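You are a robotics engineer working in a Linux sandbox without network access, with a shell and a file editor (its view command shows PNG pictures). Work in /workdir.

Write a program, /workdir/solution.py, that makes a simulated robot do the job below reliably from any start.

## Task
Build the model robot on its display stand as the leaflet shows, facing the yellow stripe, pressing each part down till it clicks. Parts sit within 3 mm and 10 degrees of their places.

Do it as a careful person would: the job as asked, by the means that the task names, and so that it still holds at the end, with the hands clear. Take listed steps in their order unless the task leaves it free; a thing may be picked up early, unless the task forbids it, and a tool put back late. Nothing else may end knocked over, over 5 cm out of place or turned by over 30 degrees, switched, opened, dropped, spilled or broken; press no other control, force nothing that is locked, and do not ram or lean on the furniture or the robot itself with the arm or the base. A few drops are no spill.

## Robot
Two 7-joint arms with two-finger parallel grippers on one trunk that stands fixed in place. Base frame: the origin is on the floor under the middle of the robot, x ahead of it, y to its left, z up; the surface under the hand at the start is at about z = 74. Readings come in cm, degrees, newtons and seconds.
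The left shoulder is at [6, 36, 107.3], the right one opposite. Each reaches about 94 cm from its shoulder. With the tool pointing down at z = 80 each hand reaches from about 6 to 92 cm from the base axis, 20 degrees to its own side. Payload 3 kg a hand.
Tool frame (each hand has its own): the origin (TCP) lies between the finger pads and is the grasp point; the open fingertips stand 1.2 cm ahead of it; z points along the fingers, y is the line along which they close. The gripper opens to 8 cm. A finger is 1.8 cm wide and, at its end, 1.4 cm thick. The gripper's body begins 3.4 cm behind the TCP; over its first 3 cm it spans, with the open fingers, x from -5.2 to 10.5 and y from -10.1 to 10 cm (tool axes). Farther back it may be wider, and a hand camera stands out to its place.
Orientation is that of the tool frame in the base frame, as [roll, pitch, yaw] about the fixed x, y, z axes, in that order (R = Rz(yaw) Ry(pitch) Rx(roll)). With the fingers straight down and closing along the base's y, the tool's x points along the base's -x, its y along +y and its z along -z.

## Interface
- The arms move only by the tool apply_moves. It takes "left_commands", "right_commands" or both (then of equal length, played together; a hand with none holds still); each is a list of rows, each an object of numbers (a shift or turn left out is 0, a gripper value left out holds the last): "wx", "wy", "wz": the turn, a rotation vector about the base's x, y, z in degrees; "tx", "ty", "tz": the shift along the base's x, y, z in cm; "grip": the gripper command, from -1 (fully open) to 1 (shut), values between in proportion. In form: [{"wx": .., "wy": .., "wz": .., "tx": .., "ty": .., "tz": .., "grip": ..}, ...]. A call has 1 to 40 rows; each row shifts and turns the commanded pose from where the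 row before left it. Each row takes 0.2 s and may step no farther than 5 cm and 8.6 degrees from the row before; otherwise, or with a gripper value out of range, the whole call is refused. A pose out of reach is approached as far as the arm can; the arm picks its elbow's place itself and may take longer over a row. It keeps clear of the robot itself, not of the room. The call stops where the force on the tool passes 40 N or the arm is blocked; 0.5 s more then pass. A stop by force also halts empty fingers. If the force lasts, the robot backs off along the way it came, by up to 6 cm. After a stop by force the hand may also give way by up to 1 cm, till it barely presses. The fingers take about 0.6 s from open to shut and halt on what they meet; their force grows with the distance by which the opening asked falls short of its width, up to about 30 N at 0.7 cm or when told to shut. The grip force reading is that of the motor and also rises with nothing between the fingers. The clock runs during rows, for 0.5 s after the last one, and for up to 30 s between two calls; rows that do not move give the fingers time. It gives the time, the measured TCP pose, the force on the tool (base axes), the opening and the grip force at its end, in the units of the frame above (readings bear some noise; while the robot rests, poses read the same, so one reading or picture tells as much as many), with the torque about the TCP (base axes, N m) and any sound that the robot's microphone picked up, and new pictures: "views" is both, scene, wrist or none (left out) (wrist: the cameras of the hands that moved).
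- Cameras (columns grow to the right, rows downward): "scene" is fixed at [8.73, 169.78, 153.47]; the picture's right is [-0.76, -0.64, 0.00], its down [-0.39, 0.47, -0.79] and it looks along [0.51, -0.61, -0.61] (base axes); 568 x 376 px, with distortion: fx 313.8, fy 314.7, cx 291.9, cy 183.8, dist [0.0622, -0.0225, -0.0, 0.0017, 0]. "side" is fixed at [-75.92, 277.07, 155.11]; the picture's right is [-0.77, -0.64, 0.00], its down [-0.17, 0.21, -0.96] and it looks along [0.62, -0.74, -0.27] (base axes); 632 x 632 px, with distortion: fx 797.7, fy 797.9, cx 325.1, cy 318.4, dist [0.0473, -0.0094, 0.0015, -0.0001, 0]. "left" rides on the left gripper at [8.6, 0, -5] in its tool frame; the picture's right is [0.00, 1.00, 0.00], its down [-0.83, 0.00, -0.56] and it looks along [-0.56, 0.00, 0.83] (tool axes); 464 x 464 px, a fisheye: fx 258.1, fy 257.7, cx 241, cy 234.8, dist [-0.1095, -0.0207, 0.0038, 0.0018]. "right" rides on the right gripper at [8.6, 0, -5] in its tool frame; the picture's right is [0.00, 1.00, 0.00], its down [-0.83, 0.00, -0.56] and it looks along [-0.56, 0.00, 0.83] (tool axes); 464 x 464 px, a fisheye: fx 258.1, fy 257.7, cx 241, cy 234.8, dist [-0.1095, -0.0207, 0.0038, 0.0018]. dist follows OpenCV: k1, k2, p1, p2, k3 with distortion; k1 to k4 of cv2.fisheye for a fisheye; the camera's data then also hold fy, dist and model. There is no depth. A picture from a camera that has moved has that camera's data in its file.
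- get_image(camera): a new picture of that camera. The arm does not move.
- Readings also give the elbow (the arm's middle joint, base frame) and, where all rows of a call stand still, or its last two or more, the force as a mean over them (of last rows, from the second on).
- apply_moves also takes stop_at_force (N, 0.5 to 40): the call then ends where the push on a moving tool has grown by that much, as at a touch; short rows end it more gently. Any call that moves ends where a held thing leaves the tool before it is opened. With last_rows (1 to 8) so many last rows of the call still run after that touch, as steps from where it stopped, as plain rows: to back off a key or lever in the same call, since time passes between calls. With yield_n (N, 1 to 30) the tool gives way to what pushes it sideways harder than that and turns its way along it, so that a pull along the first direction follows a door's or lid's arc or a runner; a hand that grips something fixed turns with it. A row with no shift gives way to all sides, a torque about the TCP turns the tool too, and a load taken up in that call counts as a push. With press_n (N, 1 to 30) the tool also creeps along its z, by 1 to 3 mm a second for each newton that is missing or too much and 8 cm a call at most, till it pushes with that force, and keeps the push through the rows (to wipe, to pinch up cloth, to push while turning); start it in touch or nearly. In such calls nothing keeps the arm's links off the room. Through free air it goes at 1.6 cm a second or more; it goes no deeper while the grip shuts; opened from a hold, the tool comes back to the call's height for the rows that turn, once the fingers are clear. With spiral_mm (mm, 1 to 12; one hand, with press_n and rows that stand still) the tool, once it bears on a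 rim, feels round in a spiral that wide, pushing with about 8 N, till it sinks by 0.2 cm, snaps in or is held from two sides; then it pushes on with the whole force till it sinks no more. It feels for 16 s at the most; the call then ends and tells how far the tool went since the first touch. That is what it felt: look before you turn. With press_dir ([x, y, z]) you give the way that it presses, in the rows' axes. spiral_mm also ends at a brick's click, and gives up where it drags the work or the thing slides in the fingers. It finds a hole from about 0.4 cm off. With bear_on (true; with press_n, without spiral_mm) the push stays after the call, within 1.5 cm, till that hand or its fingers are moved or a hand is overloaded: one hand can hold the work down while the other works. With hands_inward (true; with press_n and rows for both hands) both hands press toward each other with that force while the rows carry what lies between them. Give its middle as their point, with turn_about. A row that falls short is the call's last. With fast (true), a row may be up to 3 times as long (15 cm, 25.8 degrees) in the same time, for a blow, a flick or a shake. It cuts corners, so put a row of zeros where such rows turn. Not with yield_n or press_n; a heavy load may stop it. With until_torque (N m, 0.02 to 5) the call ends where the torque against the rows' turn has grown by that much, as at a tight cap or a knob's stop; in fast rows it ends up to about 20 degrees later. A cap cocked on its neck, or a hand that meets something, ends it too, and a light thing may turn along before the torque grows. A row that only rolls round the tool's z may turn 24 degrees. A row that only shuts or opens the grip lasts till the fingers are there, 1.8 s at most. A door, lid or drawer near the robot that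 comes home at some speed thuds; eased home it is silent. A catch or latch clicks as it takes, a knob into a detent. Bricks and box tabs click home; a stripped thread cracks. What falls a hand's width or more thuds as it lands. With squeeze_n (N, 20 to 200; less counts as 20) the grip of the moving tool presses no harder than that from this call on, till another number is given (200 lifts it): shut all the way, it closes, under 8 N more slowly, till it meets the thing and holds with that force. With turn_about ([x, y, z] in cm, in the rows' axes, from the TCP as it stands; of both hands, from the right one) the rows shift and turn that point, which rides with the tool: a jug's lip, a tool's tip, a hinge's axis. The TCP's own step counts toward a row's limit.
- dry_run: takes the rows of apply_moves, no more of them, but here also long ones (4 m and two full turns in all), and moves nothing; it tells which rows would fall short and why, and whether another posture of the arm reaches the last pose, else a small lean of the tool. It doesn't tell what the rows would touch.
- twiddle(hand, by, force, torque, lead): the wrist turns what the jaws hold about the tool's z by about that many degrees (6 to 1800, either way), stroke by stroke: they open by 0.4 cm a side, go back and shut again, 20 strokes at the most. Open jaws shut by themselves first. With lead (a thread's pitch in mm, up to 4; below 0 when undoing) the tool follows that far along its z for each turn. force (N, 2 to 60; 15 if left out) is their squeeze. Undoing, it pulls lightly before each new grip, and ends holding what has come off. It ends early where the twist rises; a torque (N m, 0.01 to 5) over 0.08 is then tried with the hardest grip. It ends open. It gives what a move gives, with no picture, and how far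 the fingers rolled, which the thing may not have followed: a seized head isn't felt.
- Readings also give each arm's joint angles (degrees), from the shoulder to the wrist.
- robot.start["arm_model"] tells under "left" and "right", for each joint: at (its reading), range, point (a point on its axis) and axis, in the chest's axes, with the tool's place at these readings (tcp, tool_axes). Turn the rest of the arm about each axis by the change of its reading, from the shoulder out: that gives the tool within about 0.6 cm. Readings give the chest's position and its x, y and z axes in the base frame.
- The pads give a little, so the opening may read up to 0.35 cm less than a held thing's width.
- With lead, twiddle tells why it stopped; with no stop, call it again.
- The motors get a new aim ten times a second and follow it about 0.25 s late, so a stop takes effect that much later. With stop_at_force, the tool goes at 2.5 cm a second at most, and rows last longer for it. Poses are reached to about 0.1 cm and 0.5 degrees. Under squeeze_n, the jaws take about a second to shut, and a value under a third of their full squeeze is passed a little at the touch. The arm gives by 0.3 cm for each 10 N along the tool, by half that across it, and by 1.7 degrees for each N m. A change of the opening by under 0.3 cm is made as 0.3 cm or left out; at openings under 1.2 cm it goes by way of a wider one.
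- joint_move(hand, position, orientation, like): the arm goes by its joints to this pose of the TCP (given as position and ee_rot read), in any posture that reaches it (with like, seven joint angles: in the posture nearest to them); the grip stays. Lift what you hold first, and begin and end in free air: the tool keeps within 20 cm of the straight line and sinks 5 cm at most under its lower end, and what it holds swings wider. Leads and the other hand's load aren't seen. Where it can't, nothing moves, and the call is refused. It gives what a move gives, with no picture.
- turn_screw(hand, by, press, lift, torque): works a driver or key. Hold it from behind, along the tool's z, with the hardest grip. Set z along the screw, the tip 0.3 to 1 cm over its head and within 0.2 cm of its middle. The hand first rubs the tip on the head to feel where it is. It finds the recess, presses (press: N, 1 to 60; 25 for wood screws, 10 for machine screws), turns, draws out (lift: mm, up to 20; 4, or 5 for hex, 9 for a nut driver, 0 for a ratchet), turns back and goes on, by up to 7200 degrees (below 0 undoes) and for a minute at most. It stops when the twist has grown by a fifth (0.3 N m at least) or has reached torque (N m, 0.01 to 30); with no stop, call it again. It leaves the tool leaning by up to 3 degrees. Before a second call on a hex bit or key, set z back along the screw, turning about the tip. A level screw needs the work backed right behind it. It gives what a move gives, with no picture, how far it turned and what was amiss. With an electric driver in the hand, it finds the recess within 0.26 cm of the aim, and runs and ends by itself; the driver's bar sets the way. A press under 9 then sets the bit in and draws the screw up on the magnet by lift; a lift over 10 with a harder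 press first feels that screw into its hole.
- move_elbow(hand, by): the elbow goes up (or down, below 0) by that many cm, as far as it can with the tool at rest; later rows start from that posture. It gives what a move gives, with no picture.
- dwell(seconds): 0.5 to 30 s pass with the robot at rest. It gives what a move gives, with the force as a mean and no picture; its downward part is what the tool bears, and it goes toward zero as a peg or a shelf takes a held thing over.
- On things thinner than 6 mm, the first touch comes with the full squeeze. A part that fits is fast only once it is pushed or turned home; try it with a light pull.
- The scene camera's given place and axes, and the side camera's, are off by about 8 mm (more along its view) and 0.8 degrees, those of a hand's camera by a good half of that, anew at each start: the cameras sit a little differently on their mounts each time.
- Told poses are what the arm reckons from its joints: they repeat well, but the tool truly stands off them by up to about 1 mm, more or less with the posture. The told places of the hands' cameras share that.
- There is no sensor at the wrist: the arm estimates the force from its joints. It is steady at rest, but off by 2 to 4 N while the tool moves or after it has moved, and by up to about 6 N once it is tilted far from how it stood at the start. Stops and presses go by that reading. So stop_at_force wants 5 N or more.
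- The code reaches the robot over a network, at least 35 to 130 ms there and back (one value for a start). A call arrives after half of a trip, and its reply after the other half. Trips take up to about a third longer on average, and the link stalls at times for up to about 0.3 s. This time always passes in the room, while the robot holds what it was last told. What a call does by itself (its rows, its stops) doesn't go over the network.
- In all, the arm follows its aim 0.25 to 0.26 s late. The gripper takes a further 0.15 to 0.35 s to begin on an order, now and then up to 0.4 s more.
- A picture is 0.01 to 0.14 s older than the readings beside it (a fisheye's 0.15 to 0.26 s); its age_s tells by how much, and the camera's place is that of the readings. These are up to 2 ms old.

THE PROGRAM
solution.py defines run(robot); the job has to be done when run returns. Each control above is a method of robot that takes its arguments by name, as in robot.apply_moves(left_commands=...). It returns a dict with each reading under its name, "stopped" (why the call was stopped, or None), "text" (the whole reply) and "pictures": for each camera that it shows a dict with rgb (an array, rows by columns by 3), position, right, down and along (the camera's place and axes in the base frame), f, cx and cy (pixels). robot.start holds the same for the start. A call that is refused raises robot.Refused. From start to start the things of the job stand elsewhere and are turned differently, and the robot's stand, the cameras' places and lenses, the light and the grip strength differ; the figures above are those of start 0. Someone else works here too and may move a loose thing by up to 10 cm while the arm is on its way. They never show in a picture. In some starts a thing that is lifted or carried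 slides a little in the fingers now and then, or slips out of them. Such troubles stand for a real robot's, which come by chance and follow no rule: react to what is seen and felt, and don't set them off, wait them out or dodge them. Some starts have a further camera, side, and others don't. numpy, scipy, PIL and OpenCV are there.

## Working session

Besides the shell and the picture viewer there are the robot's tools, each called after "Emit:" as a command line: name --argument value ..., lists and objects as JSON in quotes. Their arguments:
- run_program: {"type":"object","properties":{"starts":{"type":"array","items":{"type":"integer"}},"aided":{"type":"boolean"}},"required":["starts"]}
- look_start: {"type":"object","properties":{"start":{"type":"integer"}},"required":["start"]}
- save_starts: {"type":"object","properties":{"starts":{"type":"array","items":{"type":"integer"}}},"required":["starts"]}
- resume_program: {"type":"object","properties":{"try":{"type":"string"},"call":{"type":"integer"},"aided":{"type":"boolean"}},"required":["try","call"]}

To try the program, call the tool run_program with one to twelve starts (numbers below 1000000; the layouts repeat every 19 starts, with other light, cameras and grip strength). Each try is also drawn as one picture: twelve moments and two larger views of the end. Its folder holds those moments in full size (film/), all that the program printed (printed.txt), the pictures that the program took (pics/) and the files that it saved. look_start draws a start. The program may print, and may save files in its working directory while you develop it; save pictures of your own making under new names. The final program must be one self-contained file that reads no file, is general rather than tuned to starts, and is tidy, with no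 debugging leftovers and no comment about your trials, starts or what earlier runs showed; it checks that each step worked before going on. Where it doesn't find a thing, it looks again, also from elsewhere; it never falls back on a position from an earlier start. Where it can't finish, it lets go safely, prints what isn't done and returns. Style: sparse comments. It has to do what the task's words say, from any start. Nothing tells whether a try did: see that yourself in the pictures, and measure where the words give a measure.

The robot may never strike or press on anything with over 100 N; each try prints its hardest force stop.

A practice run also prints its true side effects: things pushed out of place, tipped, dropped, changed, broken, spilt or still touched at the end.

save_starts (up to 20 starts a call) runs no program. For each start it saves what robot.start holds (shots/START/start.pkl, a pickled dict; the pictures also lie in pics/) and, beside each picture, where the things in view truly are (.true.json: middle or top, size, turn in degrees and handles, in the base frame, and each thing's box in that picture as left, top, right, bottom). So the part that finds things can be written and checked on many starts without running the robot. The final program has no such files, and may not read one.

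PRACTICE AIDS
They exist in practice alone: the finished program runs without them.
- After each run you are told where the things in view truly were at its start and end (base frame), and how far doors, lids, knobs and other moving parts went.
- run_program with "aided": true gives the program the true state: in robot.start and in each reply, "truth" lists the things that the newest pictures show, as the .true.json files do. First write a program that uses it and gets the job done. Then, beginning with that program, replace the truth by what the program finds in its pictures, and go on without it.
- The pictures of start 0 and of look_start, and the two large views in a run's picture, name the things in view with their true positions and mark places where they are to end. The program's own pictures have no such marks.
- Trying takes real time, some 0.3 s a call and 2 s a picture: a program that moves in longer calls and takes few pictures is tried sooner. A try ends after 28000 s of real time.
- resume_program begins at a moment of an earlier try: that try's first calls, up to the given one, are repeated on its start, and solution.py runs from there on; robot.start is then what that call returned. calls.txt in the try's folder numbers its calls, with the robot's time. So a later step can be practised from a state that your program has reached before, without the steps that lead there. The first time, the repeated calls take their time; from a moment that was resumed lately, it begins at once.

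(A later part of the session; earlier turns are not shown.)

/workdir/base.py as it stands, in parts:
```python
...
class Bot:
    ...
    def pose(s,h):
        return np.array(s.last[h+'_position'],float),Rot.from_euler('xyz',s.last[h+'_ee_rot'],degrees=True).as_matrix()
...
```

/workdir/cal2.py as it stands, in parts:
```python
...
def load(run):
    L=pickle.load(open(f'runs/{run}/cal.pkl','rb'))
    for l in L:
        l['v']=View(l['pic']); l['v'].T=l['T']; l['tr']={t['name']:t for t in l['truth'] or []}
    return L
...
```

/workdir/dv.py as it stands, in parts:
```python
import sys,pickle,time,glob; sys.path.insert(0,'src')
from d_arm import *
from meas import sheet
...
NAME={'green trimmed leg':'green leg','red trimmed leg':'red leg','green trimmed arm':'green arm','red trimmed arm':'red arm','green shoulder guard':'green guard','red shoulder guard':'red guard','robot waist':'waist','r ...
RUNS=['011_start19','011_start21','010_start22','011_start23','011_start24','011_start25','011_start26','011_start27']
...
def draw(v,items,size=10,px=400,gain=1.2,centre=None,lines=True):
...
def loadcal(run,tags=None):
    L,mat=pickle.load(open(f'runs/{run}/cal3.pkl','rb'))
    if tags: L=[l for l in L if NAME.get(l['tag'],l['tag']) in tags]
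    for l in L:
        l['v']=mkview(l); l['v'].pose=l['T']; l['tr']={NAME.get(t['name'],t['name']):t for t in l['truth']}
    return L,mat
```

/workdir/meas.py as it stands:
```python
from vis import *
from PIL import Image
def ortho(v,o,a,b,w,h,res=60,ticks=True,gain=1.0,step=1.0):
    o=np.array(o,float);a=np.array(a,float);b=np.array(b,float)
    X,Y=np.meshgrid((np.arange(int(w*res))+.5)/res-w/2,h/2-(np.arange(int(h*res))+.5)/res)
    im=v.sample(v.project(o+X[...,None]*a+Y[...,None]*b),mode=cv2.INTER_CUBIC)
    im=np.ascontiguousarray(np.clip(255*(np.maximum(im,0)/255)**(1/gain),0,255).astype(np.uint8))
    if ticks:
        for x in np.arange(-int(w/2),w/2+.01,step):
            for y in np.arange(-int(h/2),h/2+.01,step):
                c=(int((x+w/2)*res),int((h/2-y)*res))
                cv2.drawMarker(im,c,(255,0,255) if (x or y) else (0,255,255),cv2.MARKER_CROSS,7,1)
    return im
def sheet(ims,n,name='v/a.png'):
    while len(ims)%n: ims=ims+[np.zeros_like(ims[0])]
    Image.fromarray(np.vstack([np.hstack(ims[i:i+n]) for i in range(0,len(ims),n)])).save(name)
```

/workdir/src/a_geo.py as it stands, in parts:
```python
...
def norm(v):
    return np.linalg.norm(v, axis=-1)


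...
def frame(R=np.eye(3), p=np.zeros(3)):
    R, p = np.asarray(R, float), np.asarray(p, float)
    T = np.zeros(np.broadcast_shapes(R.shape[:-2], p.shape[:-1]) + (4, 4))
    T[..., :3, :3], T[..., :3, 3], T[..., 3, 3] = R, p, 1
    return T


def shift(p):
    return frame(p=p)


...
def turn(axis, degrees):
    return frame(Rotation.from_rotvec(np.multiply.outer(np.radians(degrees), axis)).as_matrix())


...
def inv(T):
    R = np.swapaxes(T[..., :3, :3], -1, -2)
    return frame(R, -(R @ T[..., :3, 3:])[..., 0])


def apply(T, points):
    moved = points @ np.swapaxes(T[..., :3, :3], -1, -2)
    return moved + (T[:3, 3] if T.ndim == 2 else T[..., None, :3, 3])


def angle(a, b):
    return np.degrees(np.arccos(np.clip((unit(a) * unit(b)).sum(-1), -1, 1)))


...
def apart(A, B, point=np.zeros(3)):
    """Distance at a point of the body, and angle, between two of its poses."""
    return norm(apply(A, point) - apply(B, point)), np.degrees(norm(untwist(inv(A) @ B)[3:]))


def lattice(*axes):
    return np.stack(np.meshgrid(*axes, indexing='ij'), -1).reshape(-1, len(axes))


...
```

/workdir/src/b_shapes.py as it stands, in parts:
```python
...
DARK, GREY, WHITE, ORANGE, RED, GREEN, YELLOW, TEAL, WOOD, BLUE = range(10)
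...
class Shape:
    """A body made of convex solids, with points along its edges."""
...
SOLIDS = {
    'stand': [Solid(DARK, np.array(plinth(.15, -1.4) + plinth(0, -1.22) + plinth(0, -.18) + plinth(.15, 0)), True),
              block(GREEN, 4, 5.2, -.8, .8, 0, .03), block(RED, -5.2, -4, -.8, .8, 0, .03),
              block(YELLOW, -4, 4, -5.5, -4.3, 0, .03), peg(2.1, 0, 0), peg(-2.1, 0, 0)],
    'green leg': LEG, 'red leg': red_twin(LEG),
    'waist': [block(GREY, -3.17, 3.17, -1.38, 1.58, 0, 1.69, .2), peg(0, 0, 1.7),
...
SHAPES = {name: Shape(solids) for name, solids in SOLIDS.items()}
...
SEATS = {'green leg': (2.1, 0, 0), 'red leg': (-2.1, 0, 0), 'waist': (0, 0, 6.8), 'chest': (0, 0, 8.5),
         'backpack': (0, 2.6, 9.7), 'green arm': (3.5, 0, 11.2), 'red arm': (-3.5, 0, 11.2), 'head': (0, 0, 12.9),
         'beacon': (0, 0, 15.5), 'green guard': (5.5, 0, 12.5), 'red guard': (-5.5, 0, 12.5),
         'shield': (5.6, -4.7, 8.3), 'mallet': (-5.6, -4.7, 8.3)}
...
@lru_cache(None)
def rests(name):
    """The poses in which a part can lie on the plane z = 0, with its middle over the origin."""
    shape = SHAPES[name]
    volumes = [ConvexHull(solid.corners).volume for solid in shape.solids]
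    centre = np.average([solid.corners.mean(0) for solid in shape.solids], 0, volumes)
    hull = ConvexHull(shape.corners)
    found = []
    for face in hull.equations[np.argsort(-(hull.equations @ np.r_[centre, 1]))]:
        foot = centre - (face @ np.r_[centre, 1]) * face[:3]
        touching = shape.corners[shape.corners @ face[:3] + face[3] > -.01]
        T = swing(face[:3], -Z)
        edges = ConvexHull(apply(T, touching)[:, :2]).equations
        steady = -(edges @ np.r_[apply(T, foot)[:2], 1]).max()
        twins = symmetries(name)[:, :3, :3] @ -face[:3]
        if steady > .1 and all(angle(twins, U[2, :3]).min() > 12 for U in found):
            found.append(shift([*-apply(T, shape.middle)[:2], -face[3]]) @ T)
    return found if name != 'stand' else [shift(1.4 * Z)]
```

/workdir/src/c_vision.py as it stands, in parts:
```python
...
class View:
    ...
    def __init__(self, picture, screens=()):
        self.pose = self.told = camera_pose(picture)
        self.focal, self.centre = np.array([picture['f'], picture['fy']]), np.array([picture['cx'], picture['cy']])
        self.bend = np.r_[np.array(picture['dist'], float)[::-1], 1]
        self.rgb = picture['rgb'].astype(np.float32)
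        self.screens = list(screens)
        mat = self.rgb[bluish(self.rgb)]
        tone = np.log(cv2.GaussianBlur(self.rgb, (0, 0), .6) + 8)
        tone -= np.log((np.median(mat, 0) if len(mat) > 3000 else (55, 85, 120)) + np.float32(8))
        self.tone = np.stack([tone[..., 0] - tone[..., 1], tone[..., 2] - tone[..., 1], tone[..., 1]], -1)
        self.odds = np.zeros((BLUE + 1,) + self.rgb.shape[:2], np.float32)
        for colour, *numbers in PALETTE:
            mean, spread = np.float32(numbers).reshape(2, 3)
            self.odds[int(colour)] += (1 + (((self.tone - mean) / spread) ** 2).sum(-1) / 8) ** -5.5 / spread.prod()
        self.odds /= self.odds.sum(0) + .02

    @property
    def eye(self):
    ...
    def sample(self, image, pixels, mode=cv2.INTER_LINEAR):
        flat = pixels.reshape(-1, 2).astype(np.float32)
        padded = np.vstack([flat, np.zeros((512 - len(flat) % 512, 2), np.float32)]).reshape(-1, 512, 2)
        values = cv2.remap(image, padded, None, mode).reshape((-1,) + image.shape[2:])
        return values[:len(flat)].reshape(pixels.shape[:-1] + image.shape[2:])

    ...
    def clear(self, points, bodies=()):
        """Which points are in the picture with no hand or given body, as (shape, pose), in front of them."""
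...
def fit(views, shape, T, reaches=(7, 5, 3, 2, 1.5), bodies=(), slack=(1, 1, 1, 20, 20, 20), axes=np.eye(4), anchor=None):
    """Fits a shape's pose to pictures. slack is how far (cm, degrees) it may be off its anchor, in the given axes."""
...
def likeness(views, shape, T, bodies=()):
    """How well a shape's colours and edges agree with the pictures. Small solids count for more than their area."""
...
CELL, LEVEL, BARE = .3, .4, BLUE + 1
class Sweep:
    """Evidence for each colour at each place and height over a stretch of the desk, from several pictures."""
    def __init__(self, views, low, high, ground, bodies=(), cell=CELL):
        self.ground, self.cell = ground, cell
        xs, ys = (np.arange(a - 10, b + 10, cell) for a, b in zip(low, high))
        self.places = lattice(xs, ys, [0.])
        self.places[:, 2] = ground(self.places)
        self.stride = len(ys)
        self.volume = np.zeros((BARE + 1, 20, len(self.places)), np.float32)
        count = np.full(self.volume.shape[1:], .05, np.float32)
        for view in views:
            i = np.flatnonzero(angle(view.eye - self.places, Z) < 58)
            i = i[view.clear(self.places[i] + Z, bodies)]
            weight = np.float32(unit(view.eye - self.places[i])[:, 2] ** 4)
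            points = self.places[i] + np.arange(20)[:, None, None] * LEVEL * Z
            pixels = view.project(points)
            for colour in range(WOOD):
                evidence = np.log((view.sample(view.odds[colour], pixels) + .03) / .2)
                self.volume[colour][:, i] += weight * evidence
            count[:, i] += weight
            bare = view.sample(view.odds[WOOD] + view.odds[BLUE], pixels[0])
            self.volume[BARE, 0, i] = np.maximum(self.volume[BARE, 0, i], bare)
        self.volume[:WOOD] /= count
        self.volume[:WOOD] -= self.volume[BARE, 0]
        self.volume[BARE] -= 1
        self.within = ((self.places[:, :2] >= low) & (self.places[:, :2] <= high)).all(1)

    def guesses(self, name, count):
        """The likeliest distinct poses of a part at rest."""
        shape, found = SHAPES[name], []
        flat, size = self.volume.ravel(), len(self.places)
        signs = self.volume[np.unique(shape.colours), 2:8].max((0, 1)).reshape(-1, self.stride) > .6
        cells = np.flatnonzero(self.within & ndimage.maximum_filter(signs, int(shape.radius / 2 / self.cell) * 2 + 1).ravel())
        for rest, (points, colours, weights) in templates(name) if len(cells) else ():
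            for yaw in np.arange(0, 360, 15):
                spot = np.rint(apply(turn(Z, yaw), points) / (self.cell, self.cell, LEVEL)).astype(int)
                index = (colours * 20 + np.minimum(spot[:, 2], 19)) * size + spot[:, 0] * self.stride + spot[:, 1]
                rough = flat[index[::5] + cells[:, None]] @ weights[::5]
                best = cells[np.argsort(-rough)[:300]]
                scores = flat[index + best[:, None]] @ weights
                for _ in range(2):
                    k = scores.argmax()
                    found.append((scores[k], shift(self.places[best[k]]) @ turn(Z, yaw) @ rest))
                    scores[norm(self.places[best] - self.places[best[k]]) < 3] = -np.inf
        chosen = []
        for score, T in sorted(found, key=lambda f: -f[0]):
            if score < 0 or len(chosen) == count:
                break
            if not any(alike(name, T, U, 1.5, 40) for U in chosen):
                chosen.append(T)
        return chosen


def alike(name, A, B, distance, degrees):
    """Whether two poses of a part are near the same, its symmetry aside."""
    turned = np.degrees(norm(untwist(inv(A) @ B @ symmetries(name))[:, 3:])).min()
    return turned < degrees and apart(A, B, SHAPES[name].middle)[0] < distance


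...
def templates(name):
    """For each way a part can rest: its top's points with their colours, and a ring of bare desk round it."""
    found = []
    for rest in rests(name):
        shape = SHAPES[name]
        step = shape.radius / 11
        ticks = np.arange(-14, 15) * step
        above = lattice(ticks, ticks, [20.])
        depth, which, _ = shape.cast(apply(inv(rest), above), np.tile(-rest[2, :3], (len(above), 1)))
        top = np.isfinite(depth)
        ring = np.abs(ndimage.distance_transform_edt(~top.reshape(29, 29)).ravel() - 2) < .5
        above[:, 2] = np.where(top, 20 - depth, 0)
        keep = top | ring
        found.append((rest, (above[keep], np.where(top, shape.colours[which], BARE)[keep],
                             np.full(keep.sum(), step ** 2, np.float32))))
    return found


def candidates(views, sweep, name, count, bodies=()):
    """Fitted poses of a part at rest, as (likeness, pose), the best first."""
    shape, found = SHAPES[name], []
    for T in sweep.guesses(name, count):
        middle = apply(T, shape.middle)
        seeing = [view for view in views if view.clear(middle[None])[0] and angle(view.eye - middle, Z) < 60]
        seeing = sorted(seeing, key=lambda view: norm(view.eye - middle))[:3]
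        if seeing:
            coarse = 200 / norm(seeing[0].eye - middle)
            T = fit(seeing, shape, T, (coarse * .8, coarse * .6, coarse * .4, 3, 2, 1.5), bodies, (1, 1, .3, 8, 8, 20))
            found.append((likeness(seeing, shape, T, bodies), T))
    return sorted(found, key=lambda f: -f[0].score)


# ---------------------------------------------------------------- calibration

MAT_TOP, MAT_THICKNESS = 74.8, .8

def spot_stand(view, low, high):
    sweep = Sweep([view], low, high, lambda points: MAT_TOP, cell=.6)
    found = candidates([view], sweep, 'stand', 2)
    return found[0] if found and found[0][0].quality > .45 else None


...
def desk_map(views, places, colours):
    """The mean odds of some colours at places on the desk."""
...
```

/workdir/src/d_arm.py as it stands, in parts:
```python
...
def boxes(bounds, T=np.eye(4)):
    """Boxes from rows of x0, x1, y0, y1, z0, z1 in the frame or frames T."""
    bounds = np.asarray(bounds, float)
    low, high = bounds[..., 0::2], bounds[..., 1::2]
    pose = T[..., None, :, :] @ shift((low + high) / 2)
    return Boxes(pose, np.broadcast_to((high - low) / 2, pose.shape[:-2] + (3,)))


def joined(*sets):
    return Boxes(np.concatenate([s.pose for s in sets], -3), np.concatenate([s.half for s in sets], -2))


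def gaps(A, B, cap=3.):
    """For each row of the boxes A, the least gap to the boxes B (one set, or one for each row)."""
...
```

```bash
cd /workdir && cat > src/e_desk.py <<'E'
from d_arm import *


# ---------------------------------------------------------------- the work place

# In the mat's frame: the mat, the desk, and margins round them where other things stand.
ROOM = [(-12, 12, -44, 44, -.8, 0), (-15, 60, -90, 90, -10, -.8), (14.2, 60, -90, 90, -.8, 1), (26, 60, -90, 90, 0, 12),
        (-15, 60, 56, 90, 0, 12), (-15, 60, -90, -56, 0, 12), (-15, 60, 62, 90, 0, 50), (-15, 60, -90, -62, 0, 50)]
LEAFLET_LEAN = 36


@lru_cache(None)
def model(built):
    """The stand with the parts built so far."""
    return Shape(SOLIDS['stand'] + [solid._replace(corners=solid.corners + SEATS[name])
                                    for name in built for solid in SOLIDS[name]])


def blobs(views, mat, xs, ys, z, colours):
    """The patches of some colours on the desk, each as its places in the mat's frame."""
    places = lattice(xs, ys, [z])
    found = (desk_map(views, apply(mat, places), colours) > .55).reshape(len(xs), -1)
    labels, count = ndimage.label(ndimage.binary_opening(found))
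    return [places[labels.ravel() == k + 1] for k in range(count)]


def find_leaflet(views, mat):
    sheets = blobs(views, mat, np.arange(12, 20, .2), np.arange(-56, 56, .2), -.8, [WHITE, GREY])
    sheet = max(sheets, key=lambda places: np.ptp(places[:, 1]), default=None)
    if sheet is None or np.ptp(sheet[:, 1]) < 25:
        foot, right, left = 14, -56, 56
    else:
        foot = np.median([sheet[sheet[:, 1] == y, 0].min() for y in np.unique(sheet[:, 1])])
        right, left = sheet[:, 1].min(), sheet[:, 1].max()
    return boxes([(0, 6, right, left, 0, 34)], mat @ shift([foot, 0, -.8]) @ turn(Y, LEAFLET_LEAN))


def find_posts(views, mat):
    found = []
    for places in blobs(views, mat, np.arange(-11, 11, .2), np.arange(-43, 43, .2), .3, [WOOD]):
        middle = np.median(places, 0)
        wooden = desk_map(views, apply(mat, middle + np.arange(12)[:, None] * .4 * Z), [WOOD]) > .4
        if len(places) > 12:
            found.append(np.repeat(middle * (1, 1, 0), 2) + (-1, 1, -1, 1, 0, .7 + .4 * np.r_[wooden, False].argmin()))
    return boxes(np.reshape(found, (-1, 6)), mat)


class Desk:
    """What is known of the mat, the stand, the loose parts and what else is in the way."""

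    def __init__(self, mat, stand):
        self.mat, self.stand = mat, stand
        self.parts, self.built = {}, ()
        self.fixtures = joined(boxes(ROOM, mat), find_leaflet([], mat))

    def furnish(self, views):
        self.fixtures = joined(boxes(ROOM, self.mat), find_leaflet(views, self.mat), find_posts(views, self.mat))

    def seat(self, name):
        return self.stand @ shift(SEATS[name])

    def ground(self, points, ramp=2.5):
        beyond = (np.abs(apply(inv(self.mat), points)[:, :2]) - (12, 44)).max(1)
        x, y = np.abs(apply(inv(self.stand), points)[:, :2]).T
        on_stand = (x < 6.8) & (y < 5.8) & (x + y < 10.2)
        return MAT_TOP + 1.4 * on_stand - MAT_THICKNESS * np.clip((beyond + .3) / ramp, 0, 1)

    def bodies(self, near, but=None):
        """The things that may hide what is at a point."""
        return [(model(self.built), self.stand)] + [(SHAPES[name], T) for name, T in self.parts.items()
                                                    if name != but and norm(T[:3, 3] - near) < 13]

    def obstacles(self, but=None):
        return joined(self.fixtures, boxes(model(self.built).bounds, self.stand),
                      *(boxes(SHAPES[name].bounds, T) for name, T in self.parts.items() if name != but))

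    def overlaps(self, name, T, others):
        core = SHAPES[name].bounds + np.tile((.3, -.3), 3)
        return gaps(boxes(core[(np.diff(core)[:, ::2] > 0).all(1)], T[None]), others, .1)[0] < 0

    def weigh(self, name, T, like):
        """A likeness, lowered where the part would sink in, float or stand in an odd way."""
        corners = apply(T, SHAPES[name].corners)
        lowest = (corners[:, 2] - self.ground(corners, .3)).min()
        doubt = .4 * max(-.2 - lowest, 0) + .15 * np.clip(lowest - .25, 0, 1) + .03 * (T[2, 2] < .8)
        return like._replace(quality=like.quality - doubt)

    def search(self, views, names, low, high, cell=CELL, count=6):
        """Finds loose parts, the clearest first; what is found is ruled out for the others."""
        for name in names:
            self.parts.pop(name, None)
        hiding = [(model(self.built), self.stand)]
        sweep, found = Sweep(views, low, high, self.ground, hiding, cell), []
        for least in (.75, .6, .42):
            taken = self.obstacles()
            sweep.cover(taken)
            for name in set(names) - set(self.parts):
                for T in sweep.guesses(name, count):
                    seeing, T = settled(views, SHAPES[name], T, hiding)
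                    if seeing:
                        found.append((self.weigh(name, T, likeness(seeing, SHAPES[name], T, hiding)), name, T))
            assigned = set(self.parts)
            for like, name, T in sorted(found, key=lambda f: -f[0].score):
                if name not in assigned and like.quality > .42 and not self.overlaps(name, T, taken):
                    assigned.add(name)
                    taken = joined(taken, boxes(SHAPES[name].bounds, T))
                    if like.quality > least:
                        self.parts[name] = T
            if set(names) <= set(self.parts):
                break
E
python3 - <<'E'
s=open('src/c_vision.py').read()
a=s.index('def candidates'); b=s.index('# ---------------------------------------------------------------- calibration')
s=s[:a]+'''def settled(views, shape, T, bodies=()):
    """The nearest views that show a shape, and its pose fitted to them from a rough guess."""
    middle = apply(T, shape.middle)
    seeing = [view for view in views if view.clear(middle[None], bodies)[0] and angle(view.eye - middle, Z) < 60]
    seeing = sorted(seeing, key=lambda view: norm(view.eye - middle))[:3]
    if seeing:
        coarse = 200 / norm(seeing[0].eye - middle)
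        T = fit(seeing, shape, T, (coarse * .8, coarse * .6, coarse * .4, 3, 2, 1.5), bodies, (1, 1, .3, 12, 12, 20))
    return seeing, T


'''+s[b:]
s=s.replace('''def spot_stand(view, low, high):
    sweep = Sweep([view], low, high, lambda points: MAT_TOP, cell=.6)
    found = candidates([view], sweep, 'stand', 2)
    return found[0] if found and found[0][0].quality > .45 else None
''','''def spot_stand(views, low, high, shape=SHAPES['stand']):
    """The pose of the stand, with what is built on it, or None."""
    best, least = None, .45
    for T in Sweep(views, low, high, lambda points: MAT_TOP, cell=.6).guesses('stand', 3):
        seeing, T = settled(views, shape, T)
        quality = likeness(seeing, shape, T).quality
        if quality > least:
            best, least = T, quality
    return best
''')
s=s.replace('''    def guesses(self''','''    def cover(self, things):
        """Rules out the places that these boxes take up."""
        for T, half in zip(*things):
            i = np.flatnonzero(self.within & (norm(self.places - T[:3, 3]) < norm(half) + 1))
            self.within[i[(np.abs(apply(inv(T), self.places[i] + 1.1 * Z)) < half).all(1)]] = False

    def guesses(self''')
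s=s.replace("        self.ground, self.cell = ground, cell\n","        self.cell = cell\n")
s=s.replace("for rest in rests(name):\n        shape = SHAPES[name]","for rest in rests(name, -.1 if name == 'beacon' else .1):\n        shape = SHAPES[name]")
open('src/c_vision.py','w').write(s)
s=open('src/b_shapes.py').read()
s=s.replace("def rests(name):","def rests(name, steadiness):").replace("if steady > .1 and all(angle(twins, U[2, :3]).min() > 12","if steady > steadiness and all(angle(twins, U[2, :3]).min() > 20")
open('src/b_shapes.py','w').write(s)
s=open('dv.py').read().replace('from d_arm import *','from importlib import import_module\nglobals().update({k:v for k,v in vars(import_module(sorted(glob.glob("src/[a-z]_*.py"))[-1][4:-3])).items() if not k.startswith("__")})')
open('dv.py','w').write(s)
E
cat > d7.py <<'E'
from dv import *
def mkdesk(L,mat):
    S=shift(mat[:3,3]+[3.5,0,1.4])@turn(Z,-90); d=Desk(mat,S)
    d.furnish([l['v'] for l in L if l['tag']=='survey']); return d
if __name__=='__main__':
  print([r[2,:3] for r in rests('beacon',-.1)])
  for run in sys.argv[1:] or RUNS:
    L,mat=loadcal(run); t0=time.time(); ref=pickle.load(open(f'runs/{run}/ref.pkl','rb'))
    V=[l['v'] for l in L if l['tag'] in('survey',)]
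    d=mkdesk(L,mat); F=d.fixtures
    print(run,'leaflet',apply(inv(mat)@F.pose[8],F.half[8]*[[-1,-1,-1],[-1,1,-1]]).ravel(),'posts',[np.r_[apply(inv(mat),p[:3,3])[:2],2*h[2]] for p,h in zip(F.pose[9:],F.half[9:])])
    d.search(V,list(SEATS),mat[:2,3]-(16,49),mat[:2,3]+(15,49)); t1=time.time()
    for n in SEATS:
        if n not in d.parts: print('   survey',n,'NONE')
        elif n in ref and not alike(n,ref[n],d.parts[n],.4,15): print('   survey',n,apart(ref[n],d.parts[n],SHAPES[n].middle))
    for n in SEATS:
        if n in ref:
            c=apply(ref[n],SHAPES[n].middle)
            d.search([l['v'] for l in L if NAME.get(l['tag'])==n],[n],c[:2]-3,c[:2]+3,.2,12)
            if n not in d.parts: print('   close',n,'NONE')
            elif not alike(n,ref[n],d.parts[n],.3,10): print('   close',n,apart(ref[n],d.parts[n],SHAPES[n].middle))
    print('  ',round(t1-t0,1),round(time.time()-t1,1))
    pickle.dump(d,open(f'runs/{run}/desk.pkl','wb'))
E
export OMP_NUM_THREADS=1 OPENBLAS_NUM_THREADS=1; (python3 d7.py 011_start19 011_start21 010_start22 011_start23 > v/o1 2>&1 &  python3 d7.py 011_start24 011_start25 011_start26 011_start27 > v/o2 2>&1; wait); cat v/o1 v/o2
```

```text
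[array([ 0.19,  0.98, -0.03]), array([ 0.88, -0.18, -0.44]), array([-0.36, -0.53, -0.77]), array([0., 0., 1.]), array([-0.,  0., -1.])]
Traceback (most recent call last):
  File "/workdir/d7.py", line 10, in <module>
    d=mkdesk(L,mat); F=d.fixtures
  File "/workdir/d7.py", line 3, in mkdesk
    S=shift(mat[:3,3]+[3.5,0,1.4])@turn(Z,-90); d=Desk(mat,S)
                                                  ~~~~^^^^^^^
  File "/workdir/src/e_desk.py", line 54, in __init__
    self.fixtures = joined(boxes(ROOM, mat), find_leaflet([], mat))
                                             ~~~~~~~~~~~~^^^^^^^^^
  File "/workdir/src/e_desk.py", line 28, in find_leaflet
    sheets = blobs(views, mat, np.arange(12, 20, .2), np.arange(-56, 56, .2), -.8, [WHITE, GREY])
  File "/workdir/src/e_desk.py", line 22, in blobs
    found = (desk_map(views, apply(mat, places), colours) > .55).reshape(len(xs), -1)
            ^^^^^^^^^^^^^^^^^^^^^^^^^^^^^^^^^^^^^^^^^^^^^^^^^^^^^^^^^^^^
AttributeError: 'bool' object has no attribute 'reshape'
[array([ 0.19,  0.98, -0.03]), array([ 0.88, -0.18, -0.44]), array([-0.36, -0.53, -0.77]), array([0., 0., 1.]), array([-0.,  0., -1.])]
Traceback (most recent call last):
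  File "/workdir/d7.py", line 10, in <module>
    d=mkdesk(L,mat); F=d.fixtures
  File "/workdir/d7.py", line 3, in mkdesk
    S=shift(mat[:3,3]+[3.5,0,1.4])@turn(Z,-90); d=Desk(mat,S)
                                                  ~~~~^^^^^^^
  File "/workdir/src/e_desk.py", line 54, in __init__
    self.fixtures = joined(boxes(ROOM, mat), find_leaflet([], mat))
                                             ~~~~~~~~~~~~^^^^^^^^^
  File "/workdir/src/e_desk.py", line 28, in find_leaflet
    sheets = blobs(views, mat, np.arange(12, 20, .2), np.arange(-56, 56, .2), -.8, [WHITE, GREY])
  File "/workdir/src/e_desk.py", line 22, in blobs
    found = (desk_map(views, apply(mat, places), colours) > .55).reshape(len(xs), -1)
            ^^^^^^^^^^^^^^^^^^^^^^^^^^^^^^^^^^^^^^^^^^^^^^^^^^^^^^^^^^^^
AttributeError: 'bool' object has no attribute 'reshape'
```

```bash
cd /workdir && python3 - <<'E'
s=open('src/e_desk.py').read()
s=s.replace('''    def __init__(self, mat, stand):
        self.mat, self.stand = mat, stand
        self.parts, self.built = {}, ()
        self.fixtures = joined(boxes(ROOM, mat), find_leaflet([], mat))

    def furnish(self, views):
        self.fixtures = joined(boxes(ROOM, self.mat), find_leaflet(views, self.mat), find_posts(views, self.mat))
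''','''    def __init__(self, views, mat, stand):
        self.mat, self.stand = mat, stand
        self.parts, self.built = {}, ()
        self.fixtures = joined(boxes(ROOM, mat), find_leaflet(views, mat), find_posts(views, mat))
''')
open('src/e_desk.py','w').write(s)
s=open('d7.py').read()
s=s.replace("""d=Desk(mat,S)
    d.furnish([l['v'] for l in L if l['tag']=='survey']); return d""","""return Desk([l['v'] for l in L if l['tag']=='survey'],mat,S)""")
open('d7.py','w').write(s)
E
export OMP_NUM_THREADS=1 OPENBLAS_NUM_THREADS=1; (python3 d7.py 011_start19 011_start21 010_start22 011_start23 > v/o1 2>&1 &  python3 d7.py 011_start24 011_start25 011_start26 011_start27 > v/o2 2>&1; wait); cat v/o1 v/o2
```

```text
[array([ 0.19,  0.98, -0.03]), array([ 0.88, -0.18, -0.44]), array([-0.36, -0.53, -0.77]), array([0., 0., 1.]), array([-0.,  0., -1.])]
011_start19 leaflet [ 15.2 -30.6  -0.8  15.2   4.4  -0.8] posts [array([ -6. , -33. ,   5.5]), array([  6.5, -38.8,   3.9])]
   survey backpack NONE
   survey green arm NONE
   survey head (np.float64(0.5097128528807564), np.float64(177.35771141410123))
   survey beacon NONE
   close green arm NONE
   12.3 8.3
011_start21 leaflet [ 15.2 -45.   -0.8  15.2   4.4  -0.8] posts [array([ -6. , -33. ,   5.5]), array([  6.6, -38.8,   3.9])]
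   survey chest NONE
   survey beacon (np.float64(34.27437981162962), np.float64(118.74598165646641))
   close beacon NONE
   11.8 7.9
010_start22 leaflet [ 15.2 -45.   -0.8  15.2   4.4  -0.8] posts [array([ -6. , -33. ,   5.5]), array([  6.6, -38.8,   3.9])]
   survey head (np.float64(0.11160286540029546), np.float64(179.450868017595))
   survey beacon NONE
   10.8 6.8
011_start23 leaflet [ 15.2 -45.   -0.8  15.2   4.4  -0.8] posts [array([ -6. , -33. ,   5.1]), array([  6.6, -38.8,   3.9])]
   survey backpack NONE
   survey head NONE
   survey beacon (np.float64(59.557526331966876), np.float64(93.17255089093496))
   close backpack NONE
   13.4 7.8
[array([ 0.19,  0.98, -0.03]), array([ 0.88, -0.18, -0.44]), array([-0.36, -0.53, -0.77]), array([0., 0., 1.]), array([-0.,  0., -1.])]
011_start24 leaflet [ 15.2 -45.   -0.8  15.2   4.4  -0.8] posts [array([ -6. , -33. ,   5.5]), array([  6.6, -38.8,   3.9])]
   survey beacon (np.float64(33.10030954625748), np.float64(98.98003846557967))
   close beacon NONE
   12.4 7.5
011_start25 leaflet [ 15.2 -45.   -0.8  15.2   4.4  -0.8] posts [array([ -6. , -33. ,   5.5]), array([  6.6, -38.8,   3.9])]
   survey chest NONE
   survey backpack NONE
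   survey beacon (np.float64(19.896559077676883), np.float64(123.2710951151401))
   11.5 6.8
011_start26 leaflet [ 15.2 -45.   -0.8  15.2   4.4  -0.8] posts [array([ -6. , -32.9,   5.5]), array([  6.6, -38.8,   3.9])]
   survey backpack NONE
   survey beacon (np.float64(28.425883455639905), np.float64(178.42366215873415))
   close backpack NONE
   12.3 7.2
011_start27 leaflet [ 14.6 -47.   -0.8  14.6  -3.2  -0.8] posts [array([ -6. , -32.9,   4.7]), array([  6.6, -38.8,   3.9])]
   survey backpack NONE
   survey head (np.float64(1.253503899776102), np.float64(169.64369107830518))
   survey beacon NONE
   13.3 6.6
```

```bash
cd /workdir && cat > d14.py <<'E'
from d7 import *
ims=[]
for run,names in (('011_start19',('backpack','green arm','head','beacon')),('011_start21',('chest','beacon')),('011_start23',('backpack','head','beacon')),('011_start24',('beacon',)),('011_start26',('backpack','beacon'))):
    L,mat=loadcal(run); ref=pickle.load(open(f'runs/{run}/ref.pkl','rb')); V=[l['v'] for l in L if l['tag']=='survey']; d=mkdesk(L,mat)
    sw=Sweep(V,mat[:2,3]-(16,49),mat[:2,3]+(15,49),d.ground,[(model(()),d.stand)]); sw.cover(d.obstacles())
    for n in names:
        sh=SHAPES[n]; see,T=settled(V,sh,ref[n]); lk=likeness(see,sh,T); G=sw.guesses(n,30)
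        C=[l['v'] for l in L if NAME.get(l['tag'])==n]; U=fit(C,sh,ref[n])
        print(run,n,len(see),f'q={lk.quality:.2f} w={d.weigh(n,T,lk).quality:.2f} close={likeness(C,sh,U).quality:.2f}',np.array(apart(T,ref[n],sh.middle)),'overlap',d.overlaps(n,T,d.obstacles()),d.overlaps(n,U,d.obstacles()),'rank',[k for k,g in enumerate(G) if alike(n,g,ref[n],1,35)],[k for k,g in enumerate(G) if apart(g,ref[n],sh.middle)[0]<1.5][:3],len(G))
        ims.append(draw(see[0],[(sh,T)],3*sh.radius,250))
sheet(ims,6)
E
export OMP_NUM_THREADS=1 OPENBLAS_NUM_THREADS=1; python3 d14.py
```

```text
011_start19 backpack 3 q=0.68 w=0.65 close=0.83 [0.05 3.41] overlap False False rank [16] [16] 30
011_start19 green arm 3 q=0.77 w=0.74 close=0.94 [0.12 1.14] overlap True True rank [0] [0] 2
011_start19 head 3 q=0.85 w=0.85 close=0.94 [0.06 1.3 ] overlap False False rank [10] [0, 1, 2] 30
011_start19 beacon 3 q=0.67 w=0.64 close=0.89 [0.04 3.  ] overlap False False rank [] [] 30
011_start21 chest 3 q=0.82 w=0.82 close=0.92 [0.13 1.22] overlap False False rank [] [] 0
011_start21 beacon 3 q=0.65 w=0.62 close=0.81 [0.07 1.91] overlap True True rank [] [] 30
011_start23 backpack 3 q=0.72 w=0.69 close=0.79 [0.03 2.97] overlap False False rank [16] [16] 30
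011_start23 head 3 q=0.74 w=0.74 close=0.97 [0.08 1.31] overlap False False rank [7] [0, 2, 3] 30
011_start23 beacon 3 q=0.84 w=0.81 close=0.96 [0.04 1.48] overlap False False rank [] [] 28
011_start24 beacon 3 q=0.46 w=0.43 close=0.50 [0.03 2.03] overlap False False rank [] [] 30
011_start26 backpack 3 q=0.71 w=0.68 close=0.90 [0.06 2.11] overlap True True rank [25] [25] 30
011_start26 beacon 3 q=0.81 w=0.78 close=0.92 [0.03 0.62] overlap False False rank [21] [21] 27
```

View /workdir/v/a.png

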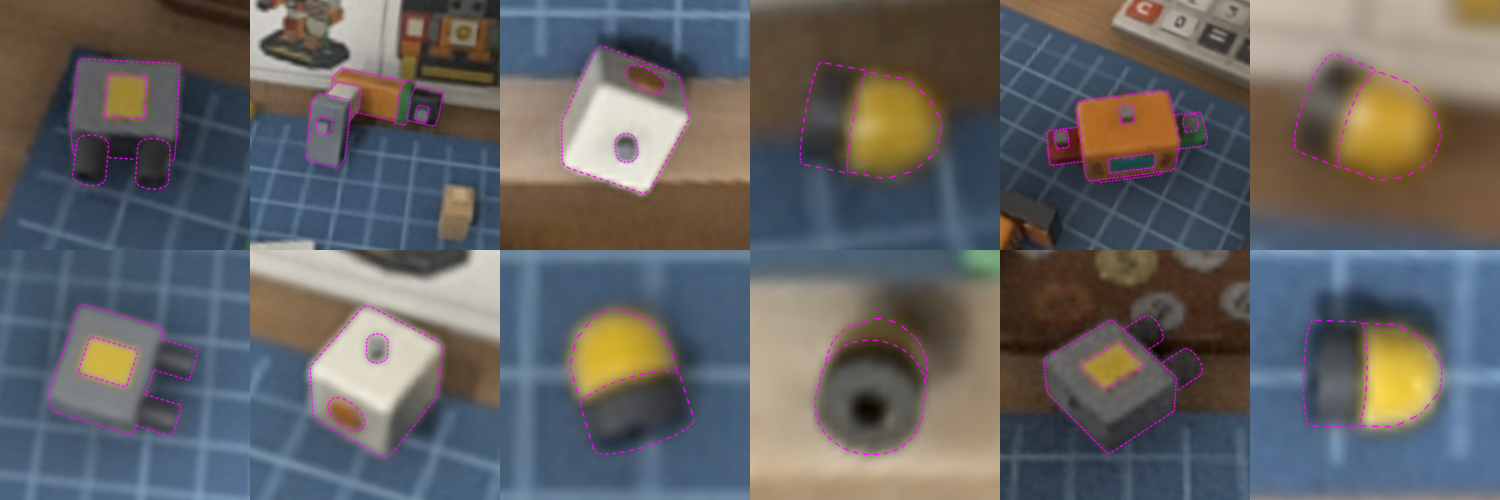

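```bash
cd /workdir && python3 - <<'E'
s=open('src/c_vision.py').read()
a=s.index('    def guesses(self'); b=s.index('def alike')
s=s[:a]+'''    def guesses(self, name, count):
        """The likeliest distinct poses of a part at rest, spread over its ways to rest."""
        shape, found = SHAPES[name], []
        flat, size = self.volume.ravel(), len(self.places)
        signs = self.volume[np.unique(shape.colours), 2:14].max((0, 1)).reshape(-1, self.stride) > .5
        cells = np.flatnonzero(self.within & ndimage.maximum_filter(signs, int(shape.radius / 2 / self.cell) * 2 + 1).ravel())
        for way, (rest, points, colours, weights) in enumerate(templates(name) if len(cells) else ()):
            for yaw in np.arange(0, 360, 15):
                spot = np.rint(apply(turn(Z, yaw), points) / (self.cell, self.cell, LEVEL)).astype(int)
                index = (colours * 20 + np.minimum(spot[:, 2], 19)) * size + spot[:, 0] * self.stride + spot[:, 1]
                rough = flat[index[::4] + cells[:, None]] @ weights[::4]
                best = cells[np.argsort(-rough)[:400]]
                scores = flat[index + best[:, None]] @ weights
                for _ in range(3):
                    k = scores.argmax()
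                    found.append([scores[k], way, shift(self.places[best[k]]) @ turn(Z, yaw) @ rest])
                    scores[norm(self.places[best] - self.places[best[k]]) < 2.5] = -np.inf
        chosen = []
        while len(chosen) < count and (found := [f for f in found if f[0] > 0]):
            _, way, T = max(found, key=lambda f: f[0])
            chosen.append(T)
            middle = apply(T, shape.middle)
            for f in found:
                near = norm(apply(f[2], shape.middle) - middle) < 1.5
                f[0] *= 0 if near and alike(name, T, f[2], 1.5, 40) else (.93 if near else 1) * (.93 if f[1] == way else 1)
        return chosen


'''+s[b:]
s=s.replace('''        found.append((rest, (above[keep], np.where(top, shape.colours[which], BARE)[keep],
                             np.full(keep.sum(), step ** 2, np.float32))))
''','''        colours = np.where(top, shape.colours[which], BARE)[keep]
        found.append((rest, above[keep], colours, np.float32(step / np.sqrt(np.bincount(colours)[colours]))))
''')
s=s.replace("        self.volume[:WOOD] -= self.volume[BARE, 0]\n","        self.volume[:WOOD] -= .6 * self.volume[BARE, 0]\n")
s=s.replace('''        self.odds /= self.odds.sum(0) + .02
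''','''        self.odds /= self.odds.sum(0) + .02
        self.odds[[DARK, GREY]] += .3 * self.odds[[GREY, DARK]]
''')
open('src/c_vision.py','w').write(s)
s=open('src/e_desk.py').read()
s=s.replace('''    def obstacles(self, but=None):
        return joined(self.fixtures, boxes(model(self.built).bounds, self.stand),
                      *(boxes(SHAPES[name].bounds, T) for name, T in self.parts.items() if name != but))
''','''    def things(self, but=None):
        return joined(boxes(model(self.built).bounds, self.stand),
                      *(boxes(SHAPES[name].bounds, T) for name, T in self.parts.items() if name != but))

    def obstacles(self, but=None):
        return joined(self.fixtures, self.things(but))
''')
s=s.replace('''        for least in (.75, .6, .42):
            taken = self.obstacles()
''','''        for least in (.75, .62, .45):
            taken = self.things()
''').replace("like.quality > .42","like.quality > .45").replace('''                break
''','''                break
            count *= 2
''')
s=s.replace("[WOOD]) > .4\n","[WOOD])\n").replace("np.r_[wooden, False].argmin()","np.r_[wooden > .8 * wooden[0], False].argmin()")
s=s.replace("for places in blobs(views, mat, np.arange(-11, 11, .2), np.arange(-43, 43, .2), .3, [WOOD])","for places in blobs(views, mat, np.arange(-11, 11, .2), np.arange(-43, 43, .2), .2, [WOOD])")
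s=s.replace("np.unique(sheet[:, 1])])\n        right, left = sheet[:, 1].min(), sheet[:, 1].max()","np.unique(sheet[:, 1])]) - .3\n        right, left = sheet[:, 1].min() - 2, sheet[:, 1].max() + 2")
s=s.replace("np.ptp(sheet[:, 1]) < 25","np.ptp(sheet[:, 1]) < 40")
open('src/e_desk.py','w').write(s)
s=open('d7.py').read().replace("mat[:2,3]-(16,49),mat[:2,3]+(15,49)","mat[:2,3]-(15,49),mat[:2,3]+(14.6,49)")
open('d7.py','w').write(s)
E
export OMP_NUM_THREADS=1 OPENBLAS_NUM_THREADS=1; (python3 d7.py 011_start19 011_start21 010_start22 011_start23 > v/o1 2>&1 &  python3 d7.py 011_start24 011_start25 011_start26 011_start27 > v/o2 2>&1; wait); cat v/o1 v/o2
```

```text
[array([ 0.19,  0.98, -0.03]), array([ 0.88, -0.18, -0.44]), array([-0.36, -0.53, -0.77]), array([0., 0., 1.]), array([-0.,  0., -1.])]
011_start19 leaflet [ 14.  -56.   -0.8  14.   56.   -0.8] posts [array([ -6. , -33. ,   2.3]), array([  6.6, -38.8,   3.9])]
   13.0 7.4
011_start21 leaflet [ 14.9 -47.   -0.8  14.9   6.4  -0.8] posts [array([ -6. , -33. ,   2.3]), array([  6.6, -38.8,   3.9])]
   survey chest NONE
   14.7 7.0
010_start22 leaflet [ 14.9 -47.   -0.8  14.9   6.4  -0.8] posts [array([ -6. , -33. ,   2.3]), array([  6.6, -38.8,   3.9])]
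   survey chest NONE
   survey head (np.float64(0.3279491012503839), np.float64(87.23470667054086))
   15.4 6.9
011_start23 leaflet [ 14.9 -47.   -0.8  14.9   6.4  -0.8] posts [array([ -6. , -33. ,   2.3]), array([  6.6, -38.8,   3.9])]
   survey head (np.float64(0.4096210714057369), np.float64(178.14353612933292))
   15.7 7.3
[array([ 0.19,  0.98, -0.03]), array([ 0.88, -0.18, -0.44]), array([-0.36, -0.53, -0.77]), array([0., 0., 1.]), array([-0.,  0., -1.])]
011_start24 leaflet [ 14.9 -47.   -0.8  14.9   6.4  -0.8] posts [array([ -6. , -33. ,   2.3]), array([  6.6, -38.8,   3.9])]
   survey beacon (np.float64(33.99718666359898), np.float64(166.4324295973633))
   14.0 7.7
011_start25 leaflet [ 14.9 -47.   -0.8  14.9   6.4  -0.8] posts [array([ -6. , -33. ,   2.3]), array([  6.6, -38.8,   3.9])]
   survey chest NONE
   survey beacon (np.float64(19.70536825648558), np.float64(123.11981895373422))
   12.0 6.3
011_start26 leaflet [ 14.9 -47.   -0.8  14.9   6.4  -0.8] posts [array([ -6. , -32.9,   2.3]), array([  6.6, -38.8,   3.9])]
   12.8 6.9
011_start27 leaflet [ 14.3 -49.   -0.8  14.3  -1.2  -0.8] posts [array([ -6. , -33. ,   2.3]), array([  6.6, -38.8,   3.9])]
   survey chest NONE
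   14.1 7.4
```

```bash
cd /workdir && cat > d14.py <<'E'
from d7 import *
ims=[]
for run,names in (('011_start21',('chest',)),('011_start27',('chest',)),('011_start24',('beacon',)),('011_start25',('beacon',))):
    L,mat=loadcal(run); ref=pickle.load(open(f'runs/{run}/ref.pkl','rb')); V=[l['v'] for l in L if l['tag']=='survey']; d=mkdesk(L,mat)
    sw=Sweep(V,mat[:2,3]-(15,49),mat[:2,3]+(14.6,49),d.ground,[(model(()),d.stand)]); sw.cover(d.things())
    for n in names:
        sh=SHAPES[n]; see,T=settled(V,sh,ref[n]); lk=likeness(see,sh,T); G=sw.guesses(n,30)
        print(run,n,len(see),f'q={lk.quality:.2f} w={d.weigh(n,T,lk).quality:.2f}','rank',[k for k,g in enumerate(G) if alike(n,g,ref[n],1,35)],[k for k,g in enumerate(G) if apart(g,ref[n],sh.middle)[0]<1.5][:3],len(G))
        c=apply(ref[n],sh.middle); k=norm(sw.places[:,:2]-c[:2]).argmin(); print(sw.within[k],sw.places[k],sw.volume[ORANGE if n=='chest' else YELLOW,:,k],sw.volume[BARE,0,k])
        if n=='beacon':
            for g in G[:12]:
                s,U=settled(V,sh,g); lk=d.weigh(n,U,likeness(s,sh,U)); print('    ',U[:3,3]-mat[:3,3],U[2,2].round(1),round(lk.quality,2),round(lk.score,2))
        ims.append(draw(see[0],[(sh,T)],5*sh.radius,250))
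sheet(ims,6)
E
export OMP_NUM_THREADS=1 OPENBLAS_NUM_THREADS=1; python3 d14.py
```

```text
011_start21 chest 3 q=0.85 w=0.85 rank [] [] 0
True [74.4 15.4 74.8] [ 0.74  0.75  0.83  1.21  1.21  1.21  1.21  0.98  0.13  0.11  0.05  0.1   0.58  0.51 -0.55 -0.56 -1.15 -1.73 -2.23 -2.23] -0.36501062
011_start27 chest 3 q=0.80 w=0.80 rank [] [] 0
True [63.9 17.4 74.8] [-0.44  0.71  0.8   0.8   1.53  1.54  1.54  1.54  1.54  1.43  0.26 -0.64 -0.64  1.21  1.38  0.8  -0.21 -1.4  -1.58 -1.03] -0.9349596
011_start24 beacon 3 q=0.52 w=0.49 rank [] [] 30
True [ 60.2  -25.5   74.29] [-1.3  -1.46 -1.87 -1.96 -1.96 -1.94 -1.93 -1.95 -1.92 -1.87 -1.91 -1.9  -1.88 -1.83 -1.81 -1.78 -1.78 -1.82 -1.84 -1.86] -0.8102527
     [-0.21  1.92  2.47] -0.3 0.6 0.96
     [-0.21 -0.86  2.42] -0.4 0.59 0.94
     [-0.23 -2.43  2.37] -0.3 0.59 0.93
     [-0.24 -2.81  2.74] -0.5 0.57 0.91
     [ -8.62 -37.6    1.83] -1.0 0.21 0.03
     [ -8.64 -42.25   0.04] 1.0 0.48 0.6
     [-2.88  1.52  2.08] 0.1 0.59 0.93
     [-0.34  3.43  3.28] -1.0 0.2 -0.0
     [-10.09 -42.04   0.06] 1.0 0.5 0.63
     [ 0.36 -0.96  3.38] -1.0 0.1 -0.22
     [-0.16  3.28  2.05] -0.2 0.59 0.92
     [-1.81  0.07  1.28] 1.0 0.38 0.4
011_start25 beacon 3 q=0.63 w=0.60 rank [] [] 30
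True [ 66.9  -25.8   74.26] [ 1.    1.11  1.14  1.11  0.73 -2.02 -2.17 -2.15 -2.18 -2.21 -2.15 -2.07 -2.11 -2.11 -2.08 -2.15 -2.15 -2.17 -2.17 -2.12] -0.32791674
     [-0.23 -0.04  2.53] -0.3 0.62 1.01
     [-0.19  2.95  2.4 ] -0.3 0.64 1.06
     [-0.24 -2.79  2.4 ] -0.2 0.65 1.07
     [-0.22 -2.78  2.64] -0.4 0.61 1.0
     [ 10.41 -24.25   0.96] -0.1 0.52 0.77
     [-1.77 20.89  2.08] -1.0 0.22 0.05
     [ 9.28 34.21  1.97] -1.0 0.08 -0.27
     [  8.98 -23.21  -0.43] 1.0 0.42 0.51
     [-0.34  3.5   3.23] -1.0 0.21 0.01
     [-0.21  0.4   2.5 ] -0.3 0.61 0.99
     [12.9  33.27  1.71] -0.7 0.37 0.42
     [-1.95  0.06  1.38] 1.0 0.37 0.39
```

```bash
cd /workdir && cat > d15.py <<'E'
from d7 import *
for run,n in (('011_start21','chest'),('011_start27','chest'),('011_start27','red arm'),('011_start27','green leg')):
    L,mat=loadcal(run,['survey']); ref=pickle.load(open(f'runs/{run}/ref.pkl','rb')); V=[l['v'] for l in L if l['tag']=='survey']; d=mkdesk(L,mat)
    sw=Sweep(V,mat[:2,3]-(15,49),mat[:2,3]+(14.6,49),d.ground,[(model(()),d.stand)])
    rest,P,C,W=min(templates(n),key=lambda t:angle(t[0][2,:3],ref[n][2,:3]))
    Q=apply(ref[n]@inv(rest),P); k=np.array([norm(sw.places[:,:2]-q[:2]).argmin() for q in Q]); e=sw.volume[C,np.rint(P[:,2]/LEVEL).astype(int),k]
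    print(run,n,e@W,[(int(c),int((C==c).sum()),round(float(e[C==c].mean()),2)) for c in np.unique(C)])
E
python3 d15.py
```

```text
011_start21 chest 0.8979213 [(1, 30, -0.74), (3, 97, 0.94), (4, 16, 0.31), (5, 16, -0.9), (10, 70, -0.09)]
011_start27 chest -0.5808021 [(1, 30, -1.31), (3, 97, 1.1), (4, 16, -0.13), (5, 16, -0.72), (10, 70, -0.2)]
011_start27 red arm 9.597251 [(0, 13, 0.35), (1, 21, 0.76), (2, 18, 1.38), (3, 40, 1.33), (4, 4, 1.37), (10, 67, -0.04)]
011_start27 green leg 5.132526 [(0, 33, 0.4), (1, 2, 0.43), (2, 24, 1.07), (3, 33, -0.02), (5, 19, 1.13), (10, 59, -0.1)]
```

```bash
cd /workdir && python3 - <<'E'
s=open('src/c_vision.py').read()
s=s.replace('''                evidence = np.log((view.sample(view.odds[colour], pixels) + .03) / .2)
                self.volume[colour][:, i] += weight * evidence
''','''                self.volume[colour][:, i] += weight * view.sample(view.odds[colour], pixels)
''').replace('''        self.volume[:WOOD] /= count
        self.volume[:WOOD] -= .6 * self.volume[BARE, 0]
''','''        self.volume[:WOOD] = np.log((self.volume[:WOOD] / count + .04) / .2) - .6 * self.volume[BARE, 0]
''')
s=s.replace('''            self.within[i[(np.abs(apply(inv(T), self.places[i] + 1.1 * Z)) < half).all(1)]] = False
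''','''            self.within[i[(np.abs(apply(inv(T), self.places[i] + height * Z)) < half).all(1)]] = False
''').replace("def cover(self, things):","def cover(self, things, height):").replace("that these boxes take up.","that these boxes take up at a height over the ground.")
open('src/c_vision.py','w').write(s)
s=open('src/e_desk.py').read()
s=s.replace("            sweep.cover(taken)\n","            sweep.cover(taken, 1.1)\n")
s=s.replace('''        for least in (.75, .62, .45):
''','''        if not on_stand:
            sweep.cover(boxes([(-7, 7, -6, 6, -3, 3)], self.stand), 0)
        for least in (.75, .62, .45):
''').replace("cell=CELL, count=6):","cell=CELL, count=6, on_stand=False):")
s=s.replace("        return like._replace(quality=like.quality - doubt)","        doubt += .15 * (self.ground(corners) > MAT_TOP).all()\n        return like._replace(quality=like.quality - doubt)")
open('src/e_desk.py','w').write(s)
E
export OMP_NUM_THREADS=1 OPENBLAS_NUM_THREADS=1; (python3 d7.py 011_start19 011_start21 010_start22 011_start23 > v/o1 2>&1 &  python3 d7.py 011_start24 011_start25 011_start26 011_start27 > v/o2 2>&1; wait); cat v/o1 v/o2 | cut -c1-100
```

```text
[array([ 0.19,  0.98, -0.03]), array([ 0.88, -0.18, -0.44]), array([-0.36, -0.53, -0.77]), array([0.
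011_start19 leaflet [ 14.  -56.   -0.8  14.   56.   -0.8] posts [array([ -6. , -33. ,   2.3]), array
   survey head (np.float64(0.5954045344925356), np.float64(172.06262176463036))
   14.9 9.1
011_start21 leaflet [ 14.9 -47.   -0.8  14.9   6.4  -0.8] posts [array([ -6. , -33. ,   2.3]), array
   15.5 9.3
010_start22 leaflet [ 14.9 -47.   -0.8  14.9   6.4  -0.8] posts [array([ -6. , -33. ,   2.3]), array
   survey head (np.float64(0.3273899220932581), np.float64(87.22917940270534))
   14.2 9.5
011_start23 leaflet [ 14.9 -47.   -0.8  14.9   6.4  -0.8] posts [array([ -6. , -33. ,   2.3]), array
   survey head (np.float64(0.4096210714057369), np.float64(178.14353612933292))
   17.2 10.1
[array([ 0.19,  0.98, -0.03]), array([ 0.88, -0.18, -0.44]), array([-0.36, -0.53, -0.77]), array([0.
011_start24 leaflet [ 14.9 -47.   -0.8  14.9   6.4  -0.8] posts [array([ -6. , -33. ,   2.3]), array
   survey beacon NONE
   16.1 9.0
011_start25 leaflet [ 14.9 -47.   -0.8  14.9   6.4  -0.8] posts [array([ -6. , -33. ,   2.3]), array
   survey chest NONE
   survey head (np.float64(0.525566376986907), np.float64(176.63746983859957))
   17.4 8.3
011_start26 leaflet [ 14.9 -47.   -0.8  14.9   6.4  -0.8] posts [array([ -6. , -32.9,   2.3]), array
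   13.7 9.0
011_start27 leaflet [ 14.3 -49.   -0.8  14.3  -1.2  -0.8] posts [array([ -6. , -33. ,   2.3]), array
   15.6 8.8
```

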